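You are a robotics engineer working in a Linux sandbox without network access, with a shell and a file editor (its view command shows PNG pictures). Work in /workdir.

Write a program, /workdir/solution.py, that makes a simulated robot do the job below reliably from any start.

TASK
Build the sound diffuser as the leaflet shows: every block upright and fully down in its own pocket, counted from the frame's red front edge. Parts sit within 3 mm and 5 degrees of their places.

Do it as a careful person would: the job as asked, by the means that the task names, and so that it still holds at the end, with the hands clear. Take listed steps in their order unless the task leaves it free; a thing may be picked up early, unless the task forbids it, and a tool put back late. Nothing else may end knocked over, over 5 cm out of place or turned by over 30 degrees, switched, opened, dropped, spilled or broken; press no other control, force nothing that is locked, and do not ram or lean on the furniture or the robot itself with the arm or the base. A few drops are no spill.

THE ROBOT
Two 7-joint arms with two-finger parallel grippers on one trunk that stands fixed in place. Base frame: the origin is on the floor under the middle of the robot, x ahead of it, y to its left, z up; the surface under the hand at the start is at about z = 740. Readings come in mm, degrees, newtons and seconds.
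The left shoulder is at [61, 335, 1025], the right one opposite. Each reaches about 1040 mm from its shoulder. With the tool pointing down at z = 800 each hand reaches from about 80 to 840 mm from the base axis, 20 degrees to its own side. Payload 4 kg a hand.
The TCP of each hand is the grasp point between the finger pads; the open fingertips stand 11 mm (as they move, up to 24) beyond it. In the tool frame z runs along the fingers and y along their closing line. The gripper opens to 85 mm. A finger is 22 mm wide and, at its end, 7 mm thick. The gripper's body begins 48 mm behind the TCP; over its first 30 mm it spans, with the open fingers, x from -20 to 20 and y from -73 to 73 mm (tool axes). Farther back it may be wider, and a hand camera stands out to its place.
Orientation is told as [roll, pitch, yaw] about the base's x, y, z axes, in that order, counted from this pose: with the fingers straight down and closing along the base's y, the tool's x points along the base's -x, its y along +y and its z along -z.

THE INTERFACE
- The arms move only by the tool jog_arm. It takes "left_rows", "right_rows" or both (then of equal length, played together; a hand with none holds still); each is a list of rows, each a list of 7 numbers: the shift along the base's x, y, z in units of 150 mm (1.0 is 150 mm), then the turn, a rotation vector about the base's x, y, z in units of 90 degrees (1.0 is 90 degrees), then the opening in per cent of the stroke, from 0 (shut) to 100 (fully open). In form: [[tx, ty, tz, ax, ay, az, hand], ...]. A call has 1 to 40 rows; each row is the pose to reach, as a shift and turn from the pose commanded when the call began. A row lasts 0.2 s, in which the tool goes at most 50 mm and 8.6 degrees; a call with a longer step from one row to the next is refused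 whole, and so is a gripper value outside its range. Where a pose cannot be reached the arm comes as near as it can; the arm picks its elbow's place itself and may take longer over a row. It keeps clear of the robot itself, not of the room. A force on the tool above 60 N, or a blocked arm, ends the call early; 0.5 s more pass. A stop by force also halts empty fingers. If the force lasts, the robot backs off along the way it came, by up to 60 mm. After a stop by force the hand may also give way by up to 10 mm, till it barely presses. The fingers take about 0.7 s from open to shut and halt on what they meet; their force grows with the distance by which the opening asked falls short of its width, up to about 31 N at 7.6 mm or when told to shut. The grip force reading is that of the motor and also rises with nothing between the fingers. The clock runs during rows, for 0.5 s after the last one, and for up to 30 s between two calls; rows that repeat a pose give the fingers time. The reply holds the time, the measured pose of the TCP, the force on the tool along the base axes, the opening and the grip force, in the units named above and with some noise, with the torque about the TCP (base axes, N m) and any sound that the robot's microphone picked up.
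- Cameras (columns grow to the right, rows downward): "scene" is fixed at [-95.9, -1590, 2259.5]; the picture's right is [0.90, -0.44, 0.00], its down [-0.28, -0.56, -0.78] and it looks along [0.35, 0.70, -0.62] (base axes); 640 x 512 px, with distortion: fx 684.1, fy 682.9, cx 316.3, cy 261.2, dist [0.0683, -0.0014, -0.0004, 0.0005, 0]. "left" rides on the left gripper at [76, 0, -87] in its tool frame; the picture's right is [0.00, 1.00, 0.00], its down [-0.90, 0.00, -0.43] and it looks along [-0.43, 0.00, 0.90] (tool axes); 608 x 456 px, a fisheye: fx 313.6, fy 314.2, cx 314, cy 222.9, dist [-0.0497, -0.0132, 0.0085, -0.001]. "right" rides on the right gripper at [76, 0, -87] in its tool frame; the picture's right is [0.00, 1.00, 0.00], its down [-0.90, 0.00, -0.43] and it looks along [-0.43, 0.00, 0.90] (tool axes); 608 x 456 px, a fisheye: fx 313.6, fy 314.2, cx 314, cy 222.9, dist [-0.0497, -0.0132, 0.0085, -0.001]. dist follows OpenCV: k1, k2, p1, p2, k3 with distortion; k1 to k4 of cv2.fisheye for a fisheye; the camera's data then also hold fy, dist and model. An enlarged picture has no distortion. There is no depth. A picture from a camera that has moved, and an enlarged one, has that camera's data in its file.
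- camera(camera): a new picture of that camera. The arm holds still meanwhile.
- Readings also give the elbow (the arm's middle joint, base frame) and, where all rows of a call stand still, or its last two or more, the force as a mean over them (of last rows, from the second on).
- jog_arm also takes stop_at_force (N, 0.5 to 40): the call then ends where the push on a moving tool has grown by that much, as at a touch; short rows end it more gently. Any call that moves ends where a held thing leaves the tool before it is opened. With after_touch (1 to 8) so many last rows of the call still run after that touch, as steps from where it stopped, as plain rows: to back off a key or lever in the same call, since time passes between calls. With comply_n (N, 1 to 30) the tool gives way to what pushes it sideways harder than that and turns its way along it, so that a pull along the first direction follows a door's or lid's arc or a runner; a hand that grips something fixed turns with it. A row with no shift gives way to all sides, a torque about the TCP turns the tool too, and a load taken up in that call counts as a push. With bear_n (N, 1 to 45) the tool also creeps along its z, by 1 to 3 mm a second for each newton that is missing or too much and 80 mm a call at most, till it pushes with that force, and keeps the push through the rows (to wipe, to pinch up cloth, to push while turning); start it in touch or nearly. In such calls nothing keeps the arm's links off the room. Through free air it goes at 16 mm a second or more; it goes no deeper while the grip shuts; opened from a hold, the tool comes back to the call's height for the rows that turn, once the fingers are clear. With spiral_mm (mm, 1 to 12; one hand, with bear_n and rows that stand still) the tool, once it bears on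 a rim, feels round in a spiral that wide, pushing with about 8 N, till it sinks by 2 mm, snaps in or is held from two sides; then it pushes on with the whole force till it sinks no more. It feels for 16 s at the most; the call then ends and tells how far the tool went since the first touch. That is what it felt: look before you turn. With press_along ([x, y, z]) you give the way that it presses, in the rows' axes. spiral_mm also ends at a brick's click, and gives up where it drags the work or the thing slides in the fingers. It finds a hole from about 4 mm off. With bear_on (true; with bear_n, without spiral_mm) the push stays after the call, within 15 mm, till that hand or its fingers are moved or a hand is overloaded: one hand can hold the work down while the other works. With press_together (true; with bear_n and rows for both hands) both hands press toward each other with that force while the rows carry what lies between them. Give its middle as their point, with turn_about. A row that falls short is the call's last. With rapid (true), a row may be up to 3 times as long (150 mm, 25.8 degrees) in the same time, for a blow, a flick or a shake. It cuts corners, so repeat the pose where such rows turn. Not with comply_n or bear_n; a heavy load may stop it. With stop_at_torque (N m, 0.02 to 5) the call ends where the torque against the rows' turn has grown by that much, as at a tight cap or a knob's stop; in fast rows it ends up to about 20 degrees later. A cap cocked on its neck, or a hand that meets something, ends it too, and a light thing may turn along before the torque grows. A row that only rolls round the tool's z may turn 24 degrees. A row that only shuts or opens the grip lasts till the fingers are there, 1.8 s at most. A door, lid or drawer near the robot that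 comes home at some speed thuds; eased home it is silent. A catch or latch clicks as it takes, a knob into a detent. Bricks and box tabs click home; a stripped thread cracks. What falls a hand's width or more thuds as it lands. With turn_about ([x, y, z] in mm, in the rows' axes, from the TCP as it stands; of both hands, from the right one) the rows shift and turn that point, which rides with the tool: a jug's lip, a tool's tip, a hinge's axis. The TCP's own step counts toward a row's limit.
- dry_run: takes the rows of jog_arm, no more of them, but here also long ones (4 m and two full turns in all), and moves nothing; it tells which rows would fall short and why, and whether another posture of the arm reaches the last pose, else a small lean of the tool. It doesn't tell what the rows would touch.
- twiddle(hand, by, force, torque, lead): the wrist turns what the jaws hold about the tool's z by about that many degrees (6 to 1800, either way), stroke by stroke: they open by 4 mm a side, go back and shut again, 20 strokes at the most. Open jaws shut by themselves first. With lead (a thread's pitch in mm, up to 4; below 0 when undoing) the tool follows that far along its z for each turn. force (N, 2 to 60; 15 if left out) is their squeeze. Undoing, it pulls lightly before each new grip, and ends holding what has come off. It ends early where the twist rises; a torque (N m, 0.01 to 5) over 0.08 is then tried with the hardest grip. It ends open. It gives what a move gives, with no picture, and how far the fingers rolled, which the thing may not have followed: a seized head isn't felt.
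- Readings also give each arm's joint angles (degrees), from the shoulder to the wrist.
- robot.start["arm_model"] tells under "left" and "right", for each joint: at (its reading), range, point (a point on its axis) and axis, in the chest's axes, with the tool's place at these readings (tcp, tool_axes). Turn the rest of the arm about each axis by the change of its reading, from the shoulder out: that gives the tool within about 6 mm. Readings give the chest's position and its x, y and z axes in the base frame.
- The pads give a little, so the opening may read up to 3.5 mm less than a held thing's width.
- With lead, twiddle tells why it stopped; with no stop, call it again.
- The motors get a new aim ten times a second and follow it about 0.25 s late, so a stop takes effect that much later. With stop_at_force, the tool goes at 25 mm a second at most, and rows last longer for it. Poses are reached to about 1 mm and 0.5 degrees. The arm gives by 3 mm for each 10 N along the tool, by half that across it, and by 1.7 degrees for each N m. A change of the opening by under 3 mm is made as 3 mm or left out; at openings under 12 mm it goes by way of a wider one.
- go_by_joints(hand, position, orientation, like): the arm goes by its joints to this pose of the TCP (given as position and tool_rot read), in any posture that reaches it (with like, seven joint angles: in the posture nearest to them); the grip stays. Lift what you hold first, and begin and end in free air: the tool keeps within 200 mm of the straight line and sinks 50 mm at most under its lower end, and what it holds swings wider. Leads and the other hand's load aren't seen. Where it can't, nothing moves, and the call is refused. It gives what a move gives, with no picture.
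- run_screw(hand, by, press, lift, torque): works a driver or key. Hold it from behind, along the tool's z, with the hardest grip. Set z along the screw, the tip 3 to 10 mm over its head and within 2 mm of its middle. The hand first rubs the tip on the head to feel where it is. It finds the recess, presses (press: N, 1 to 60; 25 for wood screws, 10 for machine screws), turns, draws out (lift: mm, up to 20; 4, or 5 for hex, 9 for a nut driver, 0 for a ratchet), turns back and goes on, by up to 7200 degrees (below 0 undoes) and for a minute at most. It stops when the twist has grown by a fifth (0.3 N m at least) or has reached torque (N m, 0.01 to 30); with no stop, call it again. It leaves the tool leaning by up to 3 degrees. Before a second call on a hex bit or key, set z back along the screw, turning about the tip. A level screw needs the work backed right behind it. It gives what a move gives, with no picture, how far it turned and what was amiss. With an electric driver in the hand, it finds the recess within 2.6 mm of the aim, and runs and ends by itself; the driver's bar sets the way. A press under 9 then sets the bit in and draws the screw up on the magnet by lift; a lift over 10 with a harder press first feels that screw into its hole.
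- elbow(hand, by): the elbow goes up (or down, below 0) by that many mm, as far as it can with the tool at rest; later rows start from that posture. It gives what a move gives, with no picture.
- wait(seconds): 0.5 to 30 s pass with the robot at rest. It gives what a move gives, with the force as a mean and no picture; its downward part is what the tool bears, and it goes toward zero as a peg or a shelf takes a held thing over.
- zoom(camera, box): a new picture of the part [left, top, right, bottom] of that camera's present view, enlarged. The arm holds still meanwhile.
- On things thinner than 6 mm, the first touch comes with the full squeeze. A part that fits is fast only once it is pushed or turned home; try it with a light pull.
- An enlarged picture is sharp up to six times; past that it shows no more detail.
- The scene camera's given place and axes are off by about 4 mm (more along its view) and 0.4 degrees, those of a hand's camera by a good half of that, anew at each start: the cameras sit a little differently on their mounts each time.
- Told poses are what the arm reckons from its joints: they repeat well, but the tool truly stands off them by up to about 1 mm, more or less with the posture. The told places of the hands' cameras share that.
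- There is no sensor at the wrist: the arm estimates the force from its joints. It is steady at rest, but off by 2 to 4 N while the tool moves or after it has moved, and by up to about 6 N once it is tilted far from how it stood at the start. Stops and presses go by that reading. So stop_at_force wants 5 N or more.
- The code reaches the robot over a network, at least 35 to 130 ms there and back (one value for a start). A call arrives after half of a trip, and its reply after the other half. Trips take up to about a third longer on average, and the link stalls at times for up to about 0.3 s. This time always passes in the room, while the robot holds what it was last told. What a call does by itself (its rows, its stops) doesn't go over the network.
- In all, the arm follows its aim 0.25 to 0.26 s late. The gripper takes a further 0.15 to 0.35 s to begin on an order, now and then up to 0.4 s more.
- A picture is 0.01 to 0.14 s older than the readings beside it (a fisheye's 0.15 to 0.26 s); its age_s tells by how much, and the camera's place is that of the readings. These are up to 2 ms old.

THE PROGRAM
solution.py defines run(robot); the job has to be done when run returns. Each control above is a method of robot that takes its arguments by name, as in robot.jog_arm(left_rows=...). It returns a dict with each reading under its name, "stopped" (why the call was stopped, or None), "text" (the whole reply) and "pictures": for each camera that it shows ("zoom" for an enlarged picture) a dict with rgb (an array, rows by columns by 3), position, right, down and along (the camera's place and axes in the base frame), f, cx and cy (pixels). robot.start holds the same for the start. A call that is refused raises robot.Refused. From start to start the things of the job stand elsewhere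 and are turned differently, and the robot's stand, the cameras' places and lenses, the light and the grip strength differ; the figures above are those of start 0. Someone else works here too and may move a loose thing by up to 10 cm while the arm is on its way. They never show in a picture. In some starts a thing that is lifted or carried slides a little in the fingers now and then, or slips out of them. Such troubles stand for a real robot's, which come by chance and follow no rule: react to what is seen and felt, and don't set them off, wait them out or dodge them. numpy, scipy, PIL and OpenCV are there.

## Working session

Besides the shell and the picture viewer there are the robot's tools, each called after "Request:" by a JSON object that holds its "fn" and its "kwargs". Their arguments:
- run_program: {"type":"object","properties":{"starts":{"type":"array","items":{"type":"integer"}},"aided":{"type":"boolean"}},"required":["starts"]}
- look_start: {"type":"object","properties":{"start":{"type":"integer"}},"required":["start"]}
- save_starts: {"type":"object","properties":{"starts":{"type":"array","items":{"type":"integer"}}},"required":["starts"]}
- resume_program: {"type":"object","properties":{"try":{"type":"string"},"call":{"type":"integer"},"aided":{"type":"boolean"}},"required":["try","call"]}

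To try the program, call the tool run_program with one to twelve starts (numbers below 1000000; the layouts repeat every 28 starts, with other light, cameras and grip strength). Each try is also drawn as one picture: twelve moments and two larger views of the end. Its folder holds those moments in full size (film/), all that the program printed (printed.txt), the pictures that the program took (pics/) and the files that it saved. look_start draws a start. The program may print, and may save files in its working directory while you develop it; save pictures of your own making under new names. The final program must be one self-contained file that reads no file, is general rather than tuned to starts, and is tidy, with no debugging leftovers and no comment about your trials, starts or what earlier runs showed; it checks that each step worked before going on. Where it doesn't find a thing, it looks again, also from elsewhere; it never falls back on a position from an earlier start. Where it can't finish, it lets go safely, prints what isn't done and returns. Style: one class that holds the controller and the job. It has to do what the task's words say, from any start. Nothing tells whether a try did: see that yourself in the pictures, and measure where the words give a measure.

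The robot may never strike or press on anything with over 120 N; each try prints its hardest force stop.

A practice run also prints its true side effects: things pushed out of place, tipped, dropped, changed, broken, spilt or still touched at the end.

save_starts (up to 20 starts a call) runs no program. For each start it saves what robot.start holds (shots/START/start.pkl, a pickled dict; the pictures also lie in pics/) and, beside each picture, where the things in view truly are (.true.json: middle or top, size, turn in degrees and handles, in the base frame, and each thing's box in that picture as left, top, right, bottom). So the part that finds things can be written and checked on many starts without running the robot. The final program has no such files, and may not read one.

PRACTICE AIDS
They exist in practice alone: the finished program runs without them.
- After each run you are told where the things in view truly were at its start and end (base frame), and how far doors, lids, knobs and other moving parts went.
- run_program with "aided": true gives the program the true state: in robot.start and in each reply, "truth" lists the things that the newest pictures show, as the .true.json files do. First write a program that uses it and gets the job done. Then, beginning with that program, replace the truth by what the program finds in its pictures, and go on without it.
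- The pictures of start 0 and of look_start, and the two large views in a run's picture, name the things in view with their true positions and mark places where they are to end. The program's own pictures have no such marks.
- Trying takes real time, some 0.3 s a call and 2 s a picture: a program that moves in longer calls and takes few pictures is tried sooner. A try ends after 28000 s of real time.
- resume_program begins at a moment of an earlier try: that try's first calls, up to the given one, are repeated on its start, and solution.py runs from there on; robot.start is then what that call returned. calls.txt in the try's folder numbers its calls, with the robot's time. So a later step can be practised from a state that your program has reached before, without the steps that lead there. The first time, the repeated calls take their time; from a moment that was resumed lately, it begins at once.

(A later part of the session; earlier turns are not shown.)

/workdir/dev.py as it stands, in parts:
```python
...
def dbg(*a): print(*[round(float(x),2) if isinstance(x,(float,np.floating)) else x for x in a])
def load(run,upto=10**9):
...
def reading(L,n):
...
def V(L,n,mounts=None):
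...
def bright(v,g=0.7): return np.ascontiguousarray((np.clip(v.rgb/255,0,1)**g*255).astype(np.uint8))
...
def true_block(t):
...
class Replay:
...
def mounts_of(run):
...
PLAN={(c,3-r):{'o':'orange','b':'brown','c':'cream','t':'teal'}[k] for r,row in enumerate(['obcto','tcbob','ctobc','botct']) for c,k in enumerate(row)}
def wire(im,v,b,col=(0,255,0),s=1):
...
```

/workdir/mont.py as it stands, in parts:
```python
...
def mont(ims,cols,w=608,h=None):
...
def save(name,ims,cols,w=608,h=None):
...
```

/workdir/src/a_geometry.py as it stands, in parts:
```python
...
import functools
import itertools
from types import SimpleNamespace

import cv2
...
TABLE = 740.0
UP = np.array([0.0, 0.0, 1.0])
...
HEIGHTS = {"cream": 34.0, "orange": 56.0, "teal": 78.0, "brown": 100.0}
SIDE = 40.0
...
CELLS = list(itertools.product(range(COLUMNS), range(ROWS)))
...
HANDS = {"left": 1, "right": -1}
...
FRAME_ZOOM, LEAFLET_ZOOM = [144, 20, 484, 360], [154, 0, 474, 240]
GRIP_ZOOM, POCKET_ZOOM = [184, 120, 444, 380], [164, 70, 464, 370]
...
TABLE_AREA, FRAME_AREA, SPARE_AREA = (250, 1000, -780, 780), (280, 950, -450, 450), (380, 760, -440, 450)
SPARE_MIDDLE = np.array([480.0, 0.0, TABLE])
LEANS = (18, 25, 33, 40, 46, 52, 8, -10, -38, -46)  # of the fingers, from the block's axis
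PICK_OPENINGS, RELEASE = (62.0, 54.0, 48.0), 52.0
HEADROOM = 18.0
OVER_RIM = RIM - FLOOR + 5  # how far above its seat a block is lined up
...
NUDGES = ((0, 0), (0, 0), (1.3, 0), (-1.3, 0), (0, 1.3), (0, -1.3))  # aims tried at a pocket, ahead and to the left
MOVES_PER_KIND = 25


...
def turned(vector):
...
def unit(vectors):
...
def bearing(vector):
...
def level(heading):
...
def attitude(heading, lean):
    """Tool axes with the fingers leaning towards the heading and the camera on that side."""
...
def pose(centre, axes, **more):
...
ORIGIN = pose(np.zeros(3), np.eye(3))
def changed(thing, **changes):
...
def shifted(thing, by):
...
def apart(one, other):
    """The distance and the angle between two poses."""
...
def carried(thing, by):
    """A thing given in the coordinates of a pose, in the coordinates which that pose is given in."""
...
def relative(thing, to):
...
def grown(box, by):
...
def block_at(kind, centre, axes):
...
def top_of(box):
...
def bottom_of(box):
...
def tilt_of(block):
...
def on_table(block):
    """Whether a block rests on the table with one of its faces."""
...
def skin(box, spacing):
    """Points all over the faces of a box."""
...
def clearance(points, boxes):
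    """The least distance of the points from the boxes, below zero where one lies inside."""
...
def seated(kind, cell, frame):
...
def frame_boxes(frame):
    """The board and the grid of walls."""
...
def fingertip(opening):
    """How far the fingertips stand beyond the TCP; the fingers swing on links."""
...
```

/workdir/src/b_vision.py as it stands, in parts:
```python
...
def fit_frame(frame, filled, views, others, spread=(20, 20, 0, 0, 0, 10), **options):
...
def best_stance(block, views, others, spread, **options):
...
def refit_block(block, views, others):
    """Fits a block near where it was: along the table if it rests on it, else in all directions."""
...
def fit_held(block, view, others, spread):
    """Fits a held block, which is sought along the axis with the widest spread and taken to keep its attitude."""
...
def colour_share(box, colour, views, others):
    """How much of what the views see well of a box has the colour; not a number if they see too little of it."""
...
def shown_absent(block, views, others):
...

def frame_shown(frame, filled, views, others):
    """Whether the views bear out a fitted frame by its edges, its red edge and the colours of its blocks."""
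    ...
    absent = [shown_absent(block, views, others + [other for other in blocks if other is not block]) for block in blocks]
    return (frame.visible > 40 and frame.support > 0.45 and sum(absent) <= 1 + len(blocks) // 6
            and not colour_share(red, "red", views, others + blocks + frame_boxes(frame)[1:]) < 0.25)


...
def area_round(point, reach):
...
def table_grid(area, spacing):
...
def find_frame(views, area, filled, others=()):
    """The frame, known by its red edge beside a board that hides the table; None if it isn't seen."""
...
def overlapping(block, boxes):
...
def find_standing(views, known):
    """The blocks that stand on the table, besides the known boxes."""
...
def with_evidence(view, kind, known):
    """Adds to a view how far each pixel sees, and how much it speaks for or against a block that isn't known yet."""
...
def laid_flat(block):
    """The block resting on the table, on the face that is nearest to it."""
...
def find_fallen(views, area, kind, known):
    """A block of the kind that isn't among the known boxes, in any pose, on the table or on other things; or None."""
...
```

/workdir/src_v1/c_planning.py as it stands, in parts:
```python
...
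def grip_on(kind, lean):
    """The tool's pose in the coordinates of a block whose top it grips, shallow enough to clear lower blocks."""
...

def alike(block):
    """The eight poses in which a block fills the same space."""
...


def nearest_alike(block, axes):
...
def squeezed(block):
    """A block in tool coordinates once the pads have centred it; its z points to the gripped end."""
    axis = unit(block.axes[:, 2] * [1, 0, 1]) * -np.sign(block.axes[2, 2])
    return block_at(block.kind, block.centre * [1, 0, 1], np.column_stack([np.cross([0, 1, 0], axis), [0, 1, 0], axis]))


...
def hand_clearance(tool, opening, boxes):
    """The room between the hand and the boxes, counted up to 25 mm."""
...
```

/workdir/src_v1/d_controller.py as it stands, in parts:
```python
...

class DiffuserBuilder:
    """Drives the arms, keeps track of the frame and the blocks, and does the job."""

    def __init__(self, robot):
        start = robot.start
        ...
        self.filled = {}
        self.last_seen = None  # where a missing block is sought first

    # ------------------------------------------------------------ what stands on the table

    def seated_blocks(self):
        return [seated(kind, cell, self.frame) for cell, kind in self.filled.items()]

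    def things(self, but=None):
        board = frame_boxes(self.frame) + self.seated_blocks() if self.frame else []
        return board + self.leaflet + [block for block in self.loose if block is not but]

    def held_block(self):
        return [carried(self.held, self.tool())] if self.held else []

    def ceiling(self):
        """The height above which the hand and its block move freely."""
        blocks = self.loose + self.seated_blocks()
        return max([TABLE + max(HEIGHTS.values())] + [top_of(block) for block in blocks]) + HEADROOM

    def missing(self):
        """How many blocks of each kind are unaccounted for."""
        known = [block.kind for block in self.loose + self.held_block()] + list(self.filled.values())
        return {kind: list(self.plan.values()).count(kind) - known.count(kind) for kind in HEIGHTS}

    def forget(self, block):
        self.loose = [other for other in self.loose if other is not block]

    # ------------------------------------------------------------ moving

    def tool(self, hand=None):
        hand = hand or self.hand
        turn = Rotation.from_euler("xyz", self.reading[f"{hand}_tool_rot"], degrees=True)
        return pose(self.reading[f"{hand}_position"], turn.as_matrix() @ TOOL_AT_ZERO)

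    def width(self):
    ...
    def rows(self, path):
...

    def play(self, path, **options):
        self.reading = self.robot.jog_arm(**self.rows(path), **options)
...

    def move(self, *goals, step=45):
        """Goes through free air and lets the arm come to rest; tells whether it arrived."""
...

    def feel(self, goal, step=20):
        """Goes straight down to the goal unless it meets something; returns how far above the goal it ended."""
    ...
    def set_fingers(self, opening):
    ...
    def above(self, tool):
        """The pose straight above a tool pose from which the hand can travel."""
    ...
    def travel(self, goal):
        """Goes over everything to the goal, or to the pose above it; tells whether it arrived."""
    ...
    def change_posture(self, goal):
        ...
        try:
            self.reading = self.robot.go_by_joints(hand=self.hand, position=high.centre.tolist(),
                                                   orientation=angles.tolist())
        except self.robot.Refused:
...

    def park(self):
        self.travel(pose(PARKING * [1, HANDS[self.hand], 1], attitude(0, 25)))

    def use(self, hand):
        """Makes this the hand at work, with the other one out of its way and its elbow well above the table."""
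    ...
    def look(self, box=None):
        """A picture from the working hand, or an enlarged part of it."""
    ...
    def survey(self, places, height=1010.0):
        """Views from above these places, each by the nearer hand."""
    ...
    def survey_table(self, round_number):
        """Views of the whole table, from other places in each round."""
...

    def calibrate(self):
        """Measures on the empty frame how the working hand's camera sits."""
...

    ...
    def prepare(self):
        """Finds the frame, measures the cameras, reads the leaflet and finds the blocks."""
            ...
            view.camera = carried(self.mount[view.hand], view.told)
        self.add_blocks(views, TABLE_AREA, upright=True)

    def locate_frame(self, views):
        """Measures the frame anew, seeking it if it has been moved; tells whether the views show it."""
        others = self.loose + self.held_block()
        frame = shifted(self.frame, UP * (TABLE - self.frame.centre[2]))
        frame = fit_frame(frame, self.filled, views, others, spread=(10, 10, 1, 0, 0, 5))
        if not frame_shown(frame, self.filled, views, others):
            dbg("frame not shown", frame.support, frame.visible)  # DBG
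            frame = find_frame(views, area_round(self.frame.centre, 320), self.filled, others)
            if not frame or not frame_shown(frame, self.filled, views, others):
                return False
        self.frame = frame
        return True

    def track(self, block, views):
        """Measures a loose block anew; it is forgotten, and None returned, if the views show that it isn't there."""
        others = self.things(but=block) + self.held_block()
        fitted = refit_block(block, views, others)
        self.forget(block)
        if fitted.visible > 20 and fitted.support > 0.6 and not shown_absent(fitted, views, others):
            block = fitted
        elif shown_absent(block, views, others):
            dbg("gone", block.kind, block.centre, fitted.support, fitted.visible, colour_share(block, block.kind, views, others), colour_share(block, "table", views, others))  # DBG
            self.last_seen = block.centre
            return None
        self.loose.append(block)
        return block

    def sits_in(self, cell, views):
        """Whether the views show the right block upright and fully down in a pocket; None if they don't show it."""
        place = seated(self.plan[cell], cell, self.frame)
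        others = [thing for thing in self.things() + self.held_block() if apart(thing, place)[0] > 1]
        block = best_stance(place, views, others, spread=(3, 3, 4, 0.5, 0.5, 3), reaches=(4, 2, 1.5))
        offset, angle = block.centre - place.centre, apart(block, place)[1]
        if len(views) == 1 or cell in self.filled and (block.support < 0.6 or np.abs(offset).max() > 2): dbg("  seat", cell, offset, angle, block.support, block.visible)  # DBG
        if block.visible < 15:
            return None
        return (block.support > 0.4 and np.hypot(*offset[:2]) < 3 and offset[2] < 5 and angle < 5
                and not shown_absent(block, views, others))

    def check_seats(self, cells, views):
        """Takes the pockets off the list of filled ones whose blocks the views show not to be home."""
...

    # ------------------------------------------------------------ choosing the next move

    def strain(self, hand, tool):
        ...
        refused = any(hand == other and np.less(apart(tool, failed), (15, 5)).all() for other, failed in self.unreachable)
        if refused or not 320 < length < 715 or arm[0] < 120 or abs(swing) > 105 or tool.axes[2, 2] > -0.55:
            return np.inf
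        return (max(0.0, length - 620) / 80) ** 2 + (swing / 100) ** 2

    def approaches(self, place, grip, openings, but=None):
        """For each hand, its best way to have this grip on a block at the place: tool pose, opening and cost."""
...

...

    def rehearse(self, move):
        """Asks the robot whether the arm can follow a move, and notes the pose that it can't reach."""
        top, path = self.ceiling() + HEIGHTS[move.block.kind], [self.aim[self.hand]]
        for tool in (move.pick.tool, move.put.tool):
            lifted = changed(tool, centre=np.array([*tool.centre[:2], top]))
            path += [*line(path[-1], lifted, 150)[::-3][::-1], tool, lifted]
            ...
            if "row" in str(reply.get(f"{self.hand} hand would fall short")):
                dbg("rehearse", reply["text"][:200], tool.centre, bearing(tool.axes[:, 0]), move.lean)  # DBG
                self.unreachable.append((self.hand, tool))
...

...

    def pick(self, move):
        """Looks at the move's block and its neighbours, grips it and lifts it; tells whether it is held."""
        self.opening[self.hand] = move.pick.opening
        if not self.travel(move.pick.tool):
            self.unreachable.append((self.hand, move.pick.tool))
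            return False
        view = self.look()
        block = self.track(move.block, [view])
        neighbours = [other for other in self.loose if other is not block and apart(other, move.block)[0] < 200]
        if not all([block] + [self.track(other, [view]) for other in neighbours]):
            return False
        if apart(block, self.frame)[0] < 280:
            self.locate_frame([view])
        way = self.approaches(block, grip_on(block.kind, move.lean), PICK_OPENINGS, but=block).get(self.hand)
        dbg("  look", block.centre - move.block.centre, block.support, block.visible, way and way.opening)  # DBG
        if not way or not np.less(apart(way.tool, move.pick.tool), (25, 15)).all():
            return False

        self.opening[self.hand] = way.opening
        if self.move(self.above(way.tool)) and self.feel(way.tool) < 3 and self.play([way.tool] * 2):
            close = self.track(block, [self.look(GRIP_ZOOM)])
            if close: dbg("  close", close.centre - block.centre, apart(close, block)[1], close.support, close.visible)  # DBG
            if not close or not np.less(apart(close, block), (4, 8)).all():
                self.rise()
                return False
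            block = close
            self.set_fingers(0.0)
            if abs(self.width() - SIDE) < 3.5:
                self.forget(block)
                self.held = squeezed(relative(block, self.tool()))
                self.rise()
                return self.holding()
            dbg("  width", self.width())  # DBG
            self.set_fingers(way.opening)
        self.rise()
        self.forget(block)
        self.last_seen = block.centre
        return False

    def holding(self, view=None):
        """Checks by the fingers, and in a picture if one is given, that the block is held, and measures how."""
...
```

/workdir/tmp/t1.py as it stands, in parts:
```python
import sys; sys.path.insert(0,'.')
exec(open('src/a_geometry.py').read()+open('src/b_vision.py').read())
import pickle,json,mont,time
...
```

```bash
cd /workdir && python3 - <<'EOF'
def sub(path, old, new, count=1):
    s=open(path).read(); assert s.count(old)>=1, (path, old); open(path,'w').write(s.replace(old,new,count))
def between(path, a, b, new):
    s=open(path).read(); i=s.index(a); j=s.index(b,i) if b else len(s); open(path,'w').write(s[:i]+new+s[j:])
A='src/a_geometry.py'; B='src/b_vision.py'; C='src/c_planning.py'; D='src/d_controller.py'
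sub(A,'PICK_OPENINGS, RELEASE = (62.0, 54.0, 48.0), 52.0\n','PICK_OPENINGS, ROUGH_OPENINGS, RELEASE = (62.0, 54.0, 48.0), (72.0, 62.0, 54.0, 48.0), 52.0\n')
sub(A,'MOVES_PER_KIND = 25\n','MOVES = 90  # at the most, for the whole job\n')
sub(C,'def alike(block):','''def rough_grips(block):
    """Grips from above on a block in any pose, in its coordinates, each with a cost; the pads may have to turn it."""
    for axis, side, roll in itertools.product((0, 1), (-1, 1), (0.0, 0.6)):
        normal = side * block.axes[:, axis]
        if abs(normal[2]) > 0.75 or roll and abs(normal[2]) < 0.1:
            continue
        closing = unit(normal * [1, 1, roll])
        ahead = unit(np.cross(closing, UP))
        askew, up = np.degrees(np.arccos(min(1.0, closing @ normal))), np.cross(ahead, closing)
        for lean, along, rise in itertools.product((-10, 15, 40), (0, -0.6, 0.6), (0, 7, 13)):
            axes = np.column_stack([ahead, closing, up]) @ attitude(0, lean)
            tip = block.centre + along * block.half[2] * block.axes[:, 2] + rise * up
            if clearance(tip[None], [block]) < -6:
                cost = askew / 12 + rise / 8 + abs(along) + abs(lean - 15) / 40
                yield relative(pose(tip - fingertip(SIDE) * axes[:, 2], axes), block), cost


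def alike(block):''')
sub(C,'''    axis = unit(block.axes[:, 2] * [1, 0, 1]) * -np.sign(block.axes[2, 2])
''','''    axis = unit(block.axes[:, 2] * [1, 0, 1]) * (1 if block.axes[2, 2] < 0 else -1)
''')
sub(B,'def frame_shown(','''def sits(place, views, others):
    """Whether the views show a block upright and fully down at its place; None if they leave it open."""
    block = best_stance(place, views, others, spread=(3, 3, 4, 1, 1, 3), reaches=(4, 2, 1.5))
    offset = block.centre - place.centre + place.half[2] * (block.axes[:, 2] - UP)
    home = np.hypot(*offset[:2]) < 2.2 and offset[2] < 3.5 and apart(block, place)[1] < 4
    if len(views) == 1 or not home or block.support < 0.6: dbg("  seat", place.kind, place.centre, offset, apart(block, place)[1], block.support, block.visible)  # DBG
    if shown_absent(place, views, others):
        return False
    if block.visible < 15 or block.support < (0.55 if home else 0.7):
        return None
    return bool(home)


def frame_shown(''')
sub(B,'''    return (frame.visible > 40 and frame.support > 0.45 and sum''','''    return (frame.support > 0.45 and sum''')

sub(D,'class DiffuserBuilder:','''class Dropped(Exception):
    """The held block has left the fingers."""


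class DiffuserBuilder:''')
sub(D,'''        self.last_seen = None  # where a missing block is sought first
''','''        self.inspected = set()  # kinds
        self.last_seen = None  # where a missing block is sought first
        self.lost = 0  # how many blocks the last search did not find
''')
between(D,'    def seated_blocks(self):','    # ------------------------------------------------------------ moving','''    def seated_blocks(self):
        return [changed(seated(kind, cell, self.frame), cell=cell) for cell, kind in self.filled.items()]

    def things(self, but=None):
        board = frame_boxes(self.frame) + self.seated_blocks() if self.frame else []
        return [thing for thing in board + self.leaflet + self.loose if not but or any(thing.centre != but.centre)]

    def held_block(self):
        return [carried(self.held, self.tool())] if self.held else []

    def empty_cells(self, kind):
        return [cell for cell in CELLS if self.plan[cell] == kind and cell not in self.filled]

    def missing(self):
        """The kinds of the blocks that are unaccounted for, one entry for each block."""
        known = [block.kind for block in self.loose + self.held_block()] + list(self.filled.values())
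        return list((Counter(self.plan.values()) - Counter(known)).elements())

    def ceiling(self):
        """The height above which the hand and its block move freely; a missing block may lie on top of others."""
        tops = [TABLE + max(HEIGHTS.values())] + [top_of(block) for block in self.loose + self.seated_blocks()]
        return max(tops) + HEADROOM + SIDE * bool(self.missing())

    def forget(self, block):
        self.loose = [other for other in self.loose if other is not block]
        self.last_seen = block.centre

''')
sub(A,'import itertools\n','import itertools\nfrom collections import Counter\n')
between(D,'    def play(self','    def move(self','''    def note(self, reply, goal):
        """Takes in the reply to a move, makes sure that a held block is still there, and tells whether the move ran out."""
        self.reading = reply
        self.aim[self.hand] = self.tool() if reply["stopped"] else goal
        if reply["stopped"]: dbg("stopped", reply["stopped"][8:70], self.tool().centre)  # DBG
        if self.held and (reply["stopped"] or self.width() < SIDE - 5):
            if self.robot.wait(seconds=0.5)[f"{self.hand}_opening"] < SIDE - 12:
                dbg("DROPPED", self.held.kind, self.tool().centre, self.width())  # DBG
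                self.held, self.last_seen, self.opening[self.hand] = None, self.tool().centre, RELEASE
                raise Dropped
        return not reply["stopped"]

    def play(self, path, **options):
        return self.note(self.robot.jog_arm(**self.rows(path), **options), path[-1])

''')
between(D,'''        try:
            self.reading = self.robot.go_by_joints''','    def park(','''        try:
            reply = self.robot.go_by_joints(hand=self.hand, position=high.centre.tolist(), orientation=angles.tolist())
        except self.robot.Refused:
            return False
        return self.note(reply, high) and self.move(goal)

''')
sub(D,'''    def calibrate(self):''','''    def survey_round(self, point):
        """Views from four sides of a point."""
        x, y = np.clip(point[:2] - [30, 0], [450, -480], [690, 480])
        return self.survey([(x - 70, y - 90), (x + 60, y - 90), (x + 60, y + 90), (x - 70, y + 90)], height=960)

    def calibrate(self):''')
sub(D,'''        self.add_blocks(views, TABLE_AREA, upright=True)
''','''        for block in find_standing(views, self.things()):
            if block.kind in self.missing():
                self.loose.append(block)
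        dbg("missing", self.missing())  # DBG
''')
between(D,'    def locate_frame(','    # ------------------------------------------------------------ choosing','''    def locate_frame(self, views):
        """Measures the frame anew, seeking it if it has been moved; tells whether the views show it."""
        others = self.loose + self.held_block()
        frame = shifted(self.frame, UP * (TABLE - self.frame.centre[2]))
        frame = fit_frame(frame, self.filled, views, others, spread=(10, 10, 1, 0, 0, 5))
        if frame.visible < 40:
            return False
        if not frame_shown(frame, self.filled, views, others):
            dbg("frame not shown", frame.support, frame.visible)  # DBG
            frame = find_frame(views, area_round(self.frame.centre, 320), self.filled, others)
            if not frame or not frame_shown(frame, self.filled, views, others):
                return False
        self.frame = frame
        return True

    def track(self, block, views, closely=False):
        """Measures a loose block anew. It is forgotten, and None returned, if the views show that it isn't there.

        A block on the table that is looked at closely is also forgotten if its edges aren't found.
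        """
        others = self.things(but=block)
        fitted = refit_block(block, views, others)
        if fitted.visible > 20 and fitted.support > 0.55 and not shown_absent(fitted, views, others):
            block.centre, block.axes = fitted.centre, fitted.axes
        elif shown_absent(block, views, others) or closely and on_table(block) and fitted.support < 0.4:
            dbg("gone", block.kind, block.centre, fitted.support, fitted.visible, colour_share(block, block.kind, views, others), colour_share(block, "table", views, others))  # DBG
            self.forget(block)
            return False
        return True

    def sits_in(self, cell, views):
        place = seated(self.plan[cell], cell, self.frame)
        return sits(place, views, self.things(but=place))

    def review(self, views, area):
        """Brings what is known up to date with these views, and finds missing blocks in the area."""
        self.locate_frame(views)
        for block in list(self.loose):
            self.track(block, views)
        for kind in self.missing():
            block = find_fallen(views, area, kind, self.things())
            if block:
                cell = min(self.empty_cells(kind), key=lambda cell: apart(seated(kind, cell, self.frame), block)[0])
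                dbg("found", block.kind, block.centre, tilt_of(block), block.support, on_table(block))  # DBG
                if apart(seated(kind, cell, self.frame), block)[0] < 6 and self.sits_in(cell, views):
                    dbg("  in its pocket", cell)  # DBG
                    self.filled[cell] = kind
                else:
                    self.loose.append(block)
        self.lost = min(self.lost, len(self.missing()))
        dbg("missing", self.missing())  # DBG

    def search(self):
        """Seeks newly missing blocks, first round the place where one was last seen and then on the whole table."""
        for round_number in range(4):
            if len(self.missing()) <= self.lost:
                return
            if round_number % 2 == 0:
                point = self.last_seen if round_number == 0 and self.last_seen is not None else self.frame.centre
                self.review(self.survey_round(point), area_round(point, 300))
            else:
                self.review(self.survey_table(round_number), TABLE_AREA)
        self.lost = len(self.missing())

''')
sub(D,'''        if refused or not 320 < length < 715 or arm[0] < 120 or abs(swing) > 105 or tool.axes[2, 2] > -0.55:
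            return np.inf
''','''        askew = tool.axes[2, 2] > -0.55 or abs(tool.axes[2, 1]) > 0.45
        if refused or askew or not 320 < length < 715 or arm[0] < 120 or abs(swing) > 105:
            return np.inf
''')
between(D,'    def approaches(','    def rehearse(','''    def approaches(self, place, grip, openings):
        """For each hand, its best way to have this grip on a block at the place: tool pose, opening and cost."""
        things, top, best = self.things(but=place), self.ceiling() + HEIGHTS[place.kind], {}
        for block in alike(place):
            tool = carried(grip, block)
            lifted = changed(tool, centre=np.array([*tool.centre[:2], top]))
            strains = {hand: self.strain(hand, tool) + self.strain(hand, lifted) for hand in HANDS}
            shut = hand_clearance(tool, SIDE, things) if min(strains.values()) < np.inf else 0
            for opening in openings if shut > 2 else ():
                room = min(shut, hand_clearance(tool, opening, things + [place]))
                for hand, strain in strains.items():
                    cost = strain + 6 / room if room > 2 else np.inf
                    if cost < (best[hand].cost if hand in best else np.inf):
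                        best[hand] = SimpleNamespace(tool=tool, grip=grip, opening=opening, cost=cost)
                if room >= min(shut, 10):
                    break
        return best

    def ways(self, place, openings):
        """The approaches to the end of a block at a place, by hand and lean."""
        return {(hand, lean): way for lean in LEANS
                for hand, way in self.approaches(place, grip_on(place.kind, lean), openings).items()}

    def transfer(self, block, picks, puts, cell=None):
        """The cheapest move that takes a block and puts it down with the same hand and grip, or None."""
        moves = [SimpleNamespace(block=block, hand=hand, pick=pick, put=puts[hand, lean], cell=cell, spot=None,
                                 cost=pick.cost + puts[hand, lean].cost + ((lean - 18) / 22) ** 2)
                 for (hand, lean), pick in picks.items() if (hand, lean) in puts]
        return min(moves, key=lambda move: move.cost, default=None)

    def spare_spots(self, kind, axes=np.eye(3)):
        """Free places on the table for a block, the handiest first."""
        things = self.things()
        for spot in sorted(table_grid(SPARE_AREA, 40).reshape(-1, 3), key=lambda spot: np.linalg.norm(spot - HANDY)):
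            block = laid_flat(block_at(kind, spot, axes))
            if clearance(skin(block, 20), things) > 35:
                yield block

    def detour(self, block, picks, pockets):
        """A move of a block to a free place from which it can go on to one of the pockets, or None."""
        for spot in itertools.islice(self.spare_spots(block.kind), 25 if picks and any(pockets) else 0):
            ways = self.ways(spot, PICK_OPENINGS[:1])
            move = self.transfer(block, picks, ways)
            if move and any(self.transfer(spot, ways, puts) for puts in pockets):
                return changed(move, spot=spot)
        return None

    def salvage(self, block):
        """A move that takes a block in any pose with any grip, to put it on a free place; or None."""
        best = None
        for grip, cost in sorted(rough_grips(block), key=lambda pair: pair[1]):
            if best and best.cost < cost + 1:
                break
            for hand, pick in self.approaches(block, grip, ROUGH_OPENINGS).items():
                if not best or cost + pick.cost < best.cost:
                    best = SimpleNamespace(block=block, hand=hand, pick=pick, put=None, cell=None, spot=None,
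                                           cost=cost + pick.cost)
        return best

    def make_room(self, place):
        """A move that takes away a block which stands close to a place and about as high or higher; or None."""
        near = [other for other in self.loose + self.seated_blocks()
                if 0 < apart(other, place)[0] < 120 and top_of(other) > top_of(place) - 15]
        near.sort(key=lambda other: np.linalg.norm((other.centre - place.centre)[:2]) - top_of(other) / 2)
        return next(filter(None, map(self.salvage, near)), None)

    def moves(self, kind):
        """What can be done next for a step, the best first; an entry is None where that can't be done."""
        for block in self.loose:
            if not on_table(block):
                yield self.salvage(block) or self.make_room(block)
        blocks = [block for block in self.loose if block.kind == kind and on_table(block)]
        if not blocks:
            return
        cells = self.empty_cells(kind)
        places = [seated(kind, cell, self.frame) for cell in cells]
        picks = [self.ways(block, PICK_OPENINGS) for block in blocks]
        pockets = [{} if overlapping(place, self.loose) else self.ways(place, [RELEASE]) for place in places]
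        table = [[self.transfer(block, ways, puts, cell) for cell, puts in zip(cells, pockets)]
                 for block, ways in zip(blocks, picks)]
        pairs = zip(*linear_sum_assignment([[move.cost if move else 100 for move in row] for row in table]))
        yield from sorted(filter(None, (table[i][j] for i, j in pairs)),
                          key=lambda move: move.cost + 3 * (move.hand != self.hand))
        for block, ways in zip(blocks, picks):
            yield self.detour(block, ways, pockets)
        for block in blocks if any(pockets) else ():
            yield self.salvage(block) or self.make_room(block)
        for place in places:
            yield self.make_room(place)

''')
sub(A,'SPARE_MIDDLE = np.array([480.0, 0.0, TABLE])','HANDY = np.array([480.0, 0.0, TABLE])  # where both hands work with ease')
sub(D,'''        for tool in (move.pick.tool, move.put.tool):
''','''        for tool in (way.tool for way in (move.pick, move.put) if way):
''')
sub(D,', bearing(tool.axes[:, 0]), move.lean)  # DBG',', bearing(tool.axes[:, 0]))  # DBG')
between(D,'    def pick(self, move):',None,'''    def pick(self, move):
        """Looks at the move's block and its neighbours, grips it and lifts it; tells whether it is held."""
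        block, self.opening[self.hand] = move.block, move.pick.opening
        if not self.travel(move.pick.tool):
            self.unreachable.append((self.hand, move.pick.tool))
            return False
        view = self.look()
        was = block.centre  # DBG
        near = [other for other in self.loose if apart(other, block)[0] < 200]
        if not all([self.track(other, [view], closely=other is block) for other in near]):
            return False
        way = self.approaches(block, move.pick.grip, PICK_OPENINGS if move.put else ROUGH_OPENINGS).get(self.hand)
        dbg("  look", block.centre - was, way and way.opening)  # DBG
        if not way or not np.less(apart(way.tool, move.pick.tool), (25, 15)).all():
            return False

        self.opening[self.hand] = way.opening
        if self.move(self.above(way.tool)) and self.feel(way.tool) < 3 and self.play([way.tool] * 2):
            self.set_fingers(0.0)
            self.held = self.gripped(block, roughly=not move.put)
            if not self.held:
                self.set_fingers(way.opening)
        else:
            self.unreachable.append((self.hand, way.tool))
        self.forget(block)
        self.rise()
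        return bool(self.held)

    def gripped(self, block, roughly):
        """The block's pose in the fingers that have just shut on it; None if they don't hold it as meant."""
        expected = squeezed(relative(block, self.tool()))
        dbg("  width", self.width())  # DBG
        if roughly:
            return expected if SIDE - 8 < self.width() < 1.5 * SIDE else None
        if not SIDE - 4 < self.width() < SIDE + 1.5:
            return None
        view = changed(self.look(GRIP_ZOOM), cover=[])
        block = fit_held(carried(expected, self.tool()), view, self.things(but=block), (3, 1, 0))
        held = relative(block, self.tool())
        dbg("  grip", relative(held, expected).centre, block.support, block.visible)  # DBG
        return held if block.support > 0.4 and apart(held, expected)[0] < 5 else None

    def watch_slide(self, view):
        """Measures how far the held block has slid down in the fingers."""
        expected, = self.held_block()
        block = fit_held(expected, view, self.things(), (0.3, 0.3, 3))
        dbg("  slide", relative(block, expected).centre, block.support, block.visible)  # DBG
        if block.support > 0.6:
            self.held = shifted(self.held, self.held.axes[:, 2] * relative(block, expected).centre[2])

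    # ------------------------------------------------------------ putting down

    def hover(self, place):
        """Takes the held block to just short of a place, so that the camera sees it; returns the view, or None."""
        way = self.approaches(place, relative(ORIGIN, self.held), [RELEASE]).get(self.hand)
        if not way:
            return None
        if not self.travel(shifted(way.tool, -45 * level(bearing(way.tool.axes[:, 0])))):
            self.unreachable.append((self.hand, way.tool))
            return None
        return self.look()

    def tool_for(self, place):
        """The tool pose that brings the held block to a place by the least turn."""
        return carried(relative(ORIGIN, self.held), nearest_alike(place, self.held_block()[0].axes))

    def release(self):
        self.held = None
        self.set_fingers(max(RELEASE, self.width() + 12))

    def set_down(self, spot=None):
        """Puts the held block on a free place of the table, upright if the grip allows."""
        stances = (np.eye(3), turned([0, 90, 0]), turned([90, 0, 0]))
        spots = [other for axes in stances for other in itertools.islice(self.spare_spots(self.held.kind, axes), 15)]
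        for spot in filter(None, [spot] + spots):
            view = self.ways(spot, PICK_OPENINGS[:1]) and self.hover(spot)
            patch = changed(grown(spot, 12), half=(np.abs(spot.axes) @ spot.half + 12) * [1, 1, 0.01],
                            centre=np.array([*spot.centre[:2], TABLE]), axes=np.eye(3))
            if not view or not colour_share(patch, "table", [view], self.things() + self.held_block()) > 0.6:
                continue
            goal = self.tool_for(spot)
            if self.move(self.above(goal)) and self.feel(shifted(goal, -3 * UP)) < 18:
                dbg("  set down", spot.centre, tilt_of(spot), self.tool().centre[2] - goal.centre[2])  # DBG
                self.release()
                self.loose.append(spot)
                self.rise()
                self.track(spot, [self.look()], closely=True)
                return
        raise RuntimeError("no free place was reached to put a block down")

    def line_up(self, place, offset):
        """Brings the held block's foot over the pocket, allowing for how the tool truly stands."""
        self.move(shifted(self.tool_for(place), offset), step=10)
        for share in (1.0, 0.7):
            block = nearest_alike(self.held_block()[0], place.axes)
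            miss = (place.centre + offset - block.centre + block.axes[:, 2] * block.half[2]) * [1, 1, 0]
            if np.abs(miss).max() < 0.6:
                break
            self.move(shifted(self.aim[self.hand], share * miss * (np.abs(miss) > 0.5)))

    def look_closely(self):
        """From close over the frame, measures it finely; returns the view, or None if it isn't where it was."""
        view = self.look(POCKET_ZOOM)
        frame = fit_frame(self.frame, self.filled, [view], self.loose + self.held_block(),
                          spread=(1, 1, 0.7, 0, 0, 0.2), reaches=(3, 2, 1.5))
        dbg("  low", relative(frame, self.frame).centre, apart(frame, self.frame)[1], frame.support, frame.visible)  # DBG
        if frame.support < 0.3 and frame.visible > 40:
            return None
        self.frame = frame
        return view

    def insert(self, cell):
        """From just over the rim, measures, aims and lowers the held block; tells whether it went home."""
        for along, aside in NUDGES:
            view = self.look_closely()
            if not view:
                break
            self.watch_slide(view)
            place, heading = seated(self.held.kind, cell, self.frame), bearing(self.tool().axes[:, 0])
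            self.line_up(place, along * level(heading) + aside * level(heading + 90) + UP * OVER_RIM)
            over = self.aim[self.hand]
            self.feel(shifted(over, -UP * (OVER_RIM + 1)), step=2)
            gap = bottom_of(self.held_block()[0]) - bottom_of(place)
            dbg("  insert", along, aside, "gap", gap, self.reading[f"{self.hand}_ft_force"])  # DBG
            if gap < 3.5:
                return True
            self.move(over, step=10)
        return False

    def reach_rim(self, cell):
        """Carries the held block to just over its pocket, wherever the frame now stands; tells whether it got there."""
        for _ in range(4):
            before = self.frame
            view = self.hover(seated(self.held.kind, cell, self.frame))
            if not view:
                continue
            self.watch_slide(view)
            if not self.locate_frame([view]):
                self.travel(shifted(self.aim[self.hand], [-80, 0, 50]))
                self.locate_frame([view, self.look()])
                continue
            dbg("  hover", relative(self.frame, before).centre, apart(self.frame, before)[1])  # DBG
            goal = self.tool_for(seated(self.held.kind, cell, self.frame))
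            if apart(self.frame, before)[0] > 15 or hand_clearance(goal, SIDE, self.things()) < 0.5:
                continue
            over = shifted(goal, UP * OVER_RIM)
            if self.move(self.above(goal)) and self.feel(over) < 3 and self.play([over] * 2):
                return True
        return False

    def place(self, cell):
        """Seats the held block in its pocket; where that fails, it goes back on the table and the frame is looked over."""
        kind = self.held.kind
        self.inspected.discard(kind)
        if not (self.reach_rim(cell) and self.insert(cell)):
            self.set_down()
            self.review(self.survey_round(self.frame.centre), area_round(self.frame.centre, 300))
            return
        self.release()
        self.filled[cell], self.last_seen = kind, self.tool().centre
        view = self.look_closely()
        if not view or not self.sits_in(cell, [view]):
            dbg("not seated", cell)  # DBG
            del self.filled[cell]
        self.rise()

    # ------------------------------------------------------------ the job

    def carry_out(self, move):
        dbg(int(self.reading["clock"]), move.block.kind, move.block.centre, "->", move.cell or move.spot and move.spot.centre, move.hand, round(np.degrees(np.arcsin(move.pick.tool.axes[2, 0]))), round(np.degrees(np.arcsin(move.pick.tool.axes[2, 1]))), round(bearing(move.pick.tool.axes[:, 0])), move.put and round(bearing(move.put.tool.axes[:, 0])), move.cost)  # DBG
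        self.use(move.hand)
        if not self.rehearse(move):
            return
        if hasattr(move.block, "cell"):
            del self.filled[vars(move.block).pop("cell")]
            self.loose.append(move.block)
        with suppress(Dropped):
            if self.pick(move):
                if move.cell:
                    self.place(move.cell)
                else:
                    self.set_down(move.spot)

    def inspect(self, kind):
        """At the end of a step, looks at the frame from two sides for blocks that are not home."""
        x, y = self.frame.centre[:2]
        views = []
        for aside in (-70, 70):
            self.travel(pose([x - 70, y + aside, 940], attitude(0, 35)))
            views.append(self.look(FRAME_ZOOM))
        if self.locate_frame(views):
            for cell in list(self.filled):
                if self.sits_in(cell, views) is False:
                    dbg("unseated", cell)  # DBG
                    self.last_seen = seated(self.filled.pop(cell), cell, self.frame).centre
        self.inspected.add(kind)

    def build(self):
        """Takes the leaflet's steps in their order; one at which nothing can be done is left after three fresh looks."""
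        self.prepare()
        chances = dict.fromkeys(HEIGHTS, 3)
        for _ in range(MOVES):
            self.search()
            steps = [kind for kind in HEIGHTS if chances[kind] and (self.empty_cells(kind) or kind not in self.inspected)]
            if not steps:
                return
            if not self.empty_cells(steps[0]):
                self.inspect(steps[0])
            elif move := next(filter(None, self.moves(steps[0])), None):
                self.carry_out(move)
            else:
                dbg("no move", steps[0])  # DBG
                chances[steps[0]] -= 1
                self.unreachable.clear()
                self.review(self.survey_table(chances[steps[0]]), TABLE_AREA)

    def leave(self):
        """Lets go of what is held, low over the table if no place is found for it, and takes the hands away."""
        with suppress(Dropped):
            if self.held:
                with suppress(RuntimeError):
                    self.set_down()
            if self.held:
                self.feel(shifted(self.aim[self.hand], UP * (TABLE - bottom_of(self.held_block()[0]))))
                self.release()
        self.park()

    def run(self):
        try:
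            self.build()
        except (RuntimeError, self.robot.Refused) as reason:
            print(f"Stopped: {reason}.")
            dbg(traceback.format_exc())  # DBG
        self.leave()
        empty = [f"column {column + 1}, row {row + 1}" for column, row in CELLS if (column, row) not in self.filled]
        print(f"Not done: no block is seated in {'; '.join(empty)}." if empty else "All blocks are seated.")


def run(robot):
    DiffuserBuilder(robot).run()
''')
sub(A,'from types import','from contextlib import suppress\nfrom types import')
sub(D,'''It is forgotten, and None returned, if the views show that it isn't there.

        A block on the table that is looked at closely is also forgotten if its edges aren't found.''','''It is forgotten, and False returned, if the views show that it isn't there.

        A block on the table that is looked at closely is also forgotten if its edges aren't found.''')
EOF
python3 build.py dev
cat > tmp/t19.py <<'EOF'
exec(open('/workdir/dev.py').read())
# fallen search on logged search views
def scene(L,ns,m,run):
    vs=[V(L,n,m) for n in ns]
    T={}
    for n in range(ns[0]-200 if ns[0]>200 else 0,ns[-1]+1): pass
    return vs
cases=[('009_start4',(90,92,94,96),'cream',(640,132)),('009_start4',(408,410,412,414),'teal',(616,-300)),('009_start4',(496,498,500,502),'brown',(643,-102))]
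ims=[]
for run,ns,kind,pt in cases:
    L=load(run,max(ns)); m=mounts_of(run); vs=[V(L,n,m) for n in ns]
    b=DiffuserBuilder(Replay(L)); b.plan=PLAN
    tr={}
    for v in vs:
        for t in v.truth: tr[tuple(t['centre'])]=t
    fr=[t for t in L[0][2]['truth'] if 'frame' in t['name']][0]
    ax=turned(UP*fr['yaw']); b.frame=pose(np.array([*fr['centre'][:2],TABLE])+7*ax[:,1],ax)
    for t in tr.values():
        if 'block' not in t['name']: continue
        k=t['name'].split()[0]; blk=true_block(t)
        cell=min(CELLS,key=lambda c:apart(seated(k,c,b.frame),blk)[0])
        if apart(seated(k,cell,b.frame),blk)[0]<9:
            if k!=kind or kind!='cream': b.filled[cell]=k
        elif t['tilt']<5: b.loose.append(blk)
    b.locate_frame(vs)
    b.leaflet=[pose([899.6,13.5,858.5],np.eye(3),half=np.array([80,250,150.]),kind='any')]
    t0=time.time(); f=find_fallen(vs,area_round(np.array(pt),300),kind,b.things()); print('time',time.time()-t0,f and f.centre)
    print([(t['name'][:6],t['centre'],t['tilt']) for t in tr.values() if t['name'].startswith(kind)])
    e=with_evidence(vs[1],kind,b.things())
    ims+=[wire(bright(vs[1]),vs[1],f),np.uint8(np.dstack([np.clip(-e.evidence,0,1)*120,np.clip(e.evidence,0,1)*255,0*e.evidence]))]
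    if kind=='cream':
        print('sits',[(c,b.sits_in(c,vs)) for c in ((4,1),(0,1),(2,3),(3,0))])
    t0=time.time(); b.loose.append(f); mv=b.salvage(f); print('salvage',time.time()-t0,mv and (mv.hand,mv.cost,mv.pick.opening,mv.pick.tool.centre,mv.pick.tool.axes[2]))
mont.save('tmp/m.png',ims,2,608)
EOF
python3 tmp/t19.py
```

```text
1596 lines
  fallen cream [646. 138. 772.] [640.41 139.98 775.62] 3.3 1456.23 0.98 94 False
  fallen cream [616. -30. 808.] [619.41 -43.89 778.58] 22.35 1424.35 0.9 115 False
time 2.8222787380218506 [640.41 139.98 775.62]
[('cream ', [540.0, 291.0, 757.0], 0), ('cream ', [642.0, 140.0, 775.0], 0), ('cream ', [618.0, 477.0, 757.0], 0), ('cream ', [620.0, -42.0, 780.0], 20), ('cream ', [454.0, 328.0, 757.0], 0)]
  seat cream [619.55 -42.32 775.49] [-2.83 -0.46  0.72] 2.34 0.55 119
  seat cream [721.92  37.98 775.49] [ 0.08  0.52 -0.01] 0.07 0.01 117
  seat cream [579.4    8.87 775.49] [-19.54   1.42 -14.83] 90.07 0.2 82
sits [((4, 1), None), ((0, 1), True), ((2, 3), False), ((3, 0), None)]
salvage 0.07114958763122559 ('left', np.float64(1.4517765405500573), 62.0, array([635.23, 140.8 , 807.46]), array([ 0.26,  0.  , -0.97]))
  fallen teal [ 586. -372.  772.] [ 579.59 -348.83  760.  ] 90.0 2482.98 0.88 156 True
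time 1.794532299041748 [ 579.59 -348.83  760.  ]
[('teal d', [586.0, 54.0, 797.0], 0), ('teal d', [637.0, 95.0, 797.0], 0), ('teal d', [687.0, 135.0, 797.0], 0), ('teal d', [682.0, -372.0, 779.0], 0), ('teal d', [581.0, -349.0, 760.0], 90)]
salvage 0.3262057304382324 ('right', np.float64(2.3594181574977124), 72.0, array([ 579.77, -343.03,  781.66]), array([ 0.26, -0.  , -0.97]))
  fallen brown [ 763. -138.  784.] [ 760.12 -133.31  790.  ] 0.0 2377.6 0.9 209 True
  fallen brown [ 583. -156.  760.] [ 572.39 -148.01  760.  ] 90.0 2379.56 0.94 150 True
  fallen brown [691. 192. 820.] [697.8  232.68 808.26] 8.4 1753.22 0.52 128 False
time 4.433668851852417 [ 572.39 -148.01  760.  ]
[]
salvage 0.025589466094970703 ('left', np.float64(1.1050074457696804), 62.0, array([ 567.57, -144.78,  781.66]), array([ 0.26, -0.  , -0.97]))
```

View /workdir/tmp/m.png

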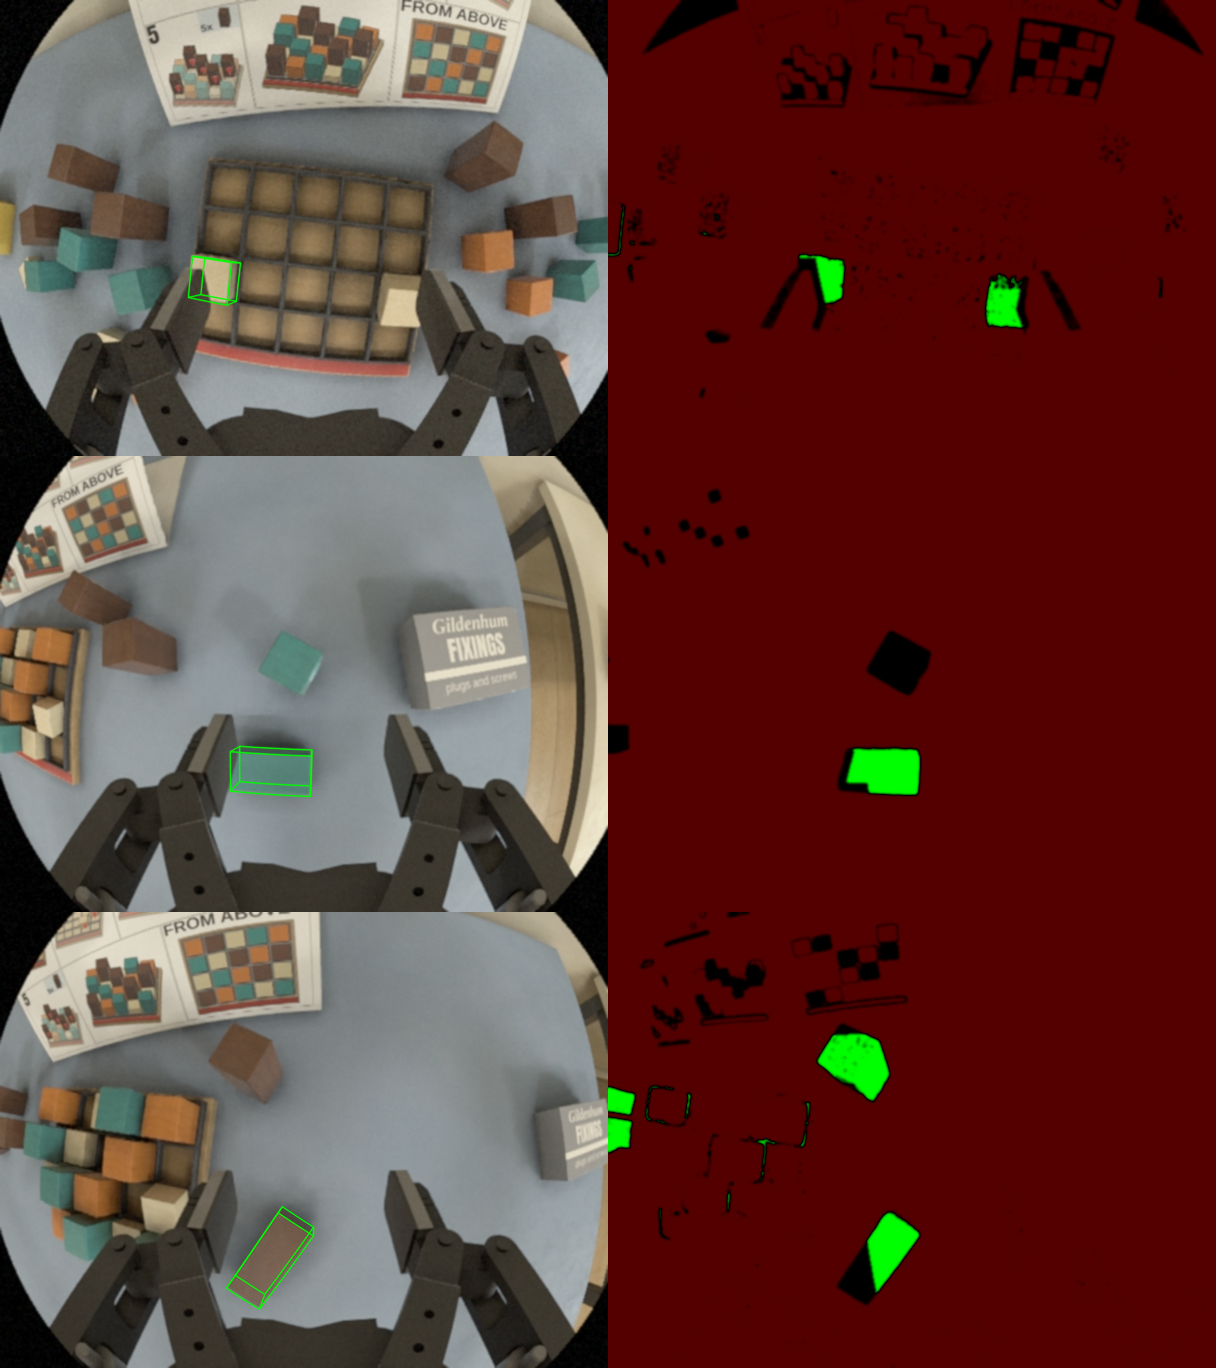

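```bash
cd /workdir && ls shots | head -30 | paste -s; cat > tmp/t20.py <<'EOF'
import json,glob,numpy as np,cv2,sys
sys.path.insert(0,'/workdir'); import mont
names={}
ims=[]
for s in range(14):
    T={}
    for f in glob.glob(f'/workdir/shots/{s}/pics/*.true.json'):
        d=json.load(open(f)); d=d if isinstance(d,list) else d.get('things',d)
        for t in d: T[t['name'],tuple(t.get('centre',[]))]=t
    print(s,[(t['name'],t.get('centre'),t.get('size')) for t in T.values() if 'block' not in t['name'] and 'frame' not in t['name']])
    im=cv2.imread(glob.glob(f'/workdir/shots/{s}/pics/*scene.png')[0])[...,::-1]
    if s<12: ims.append(im[110:400,120:560])
mont.save('/workdir/tmp/m.png',ims,3,560)
EOF
python3 tmp/t20.py | cut -c1-300
```

```text
0	1	10	11	12	13	2	3	4	5	6	7	8	9
0 []
1 []
2 []
3 []
4 []
5 []
6 []
7 []
8 []
9 []
10 []
11 []
12 []
13 []
```

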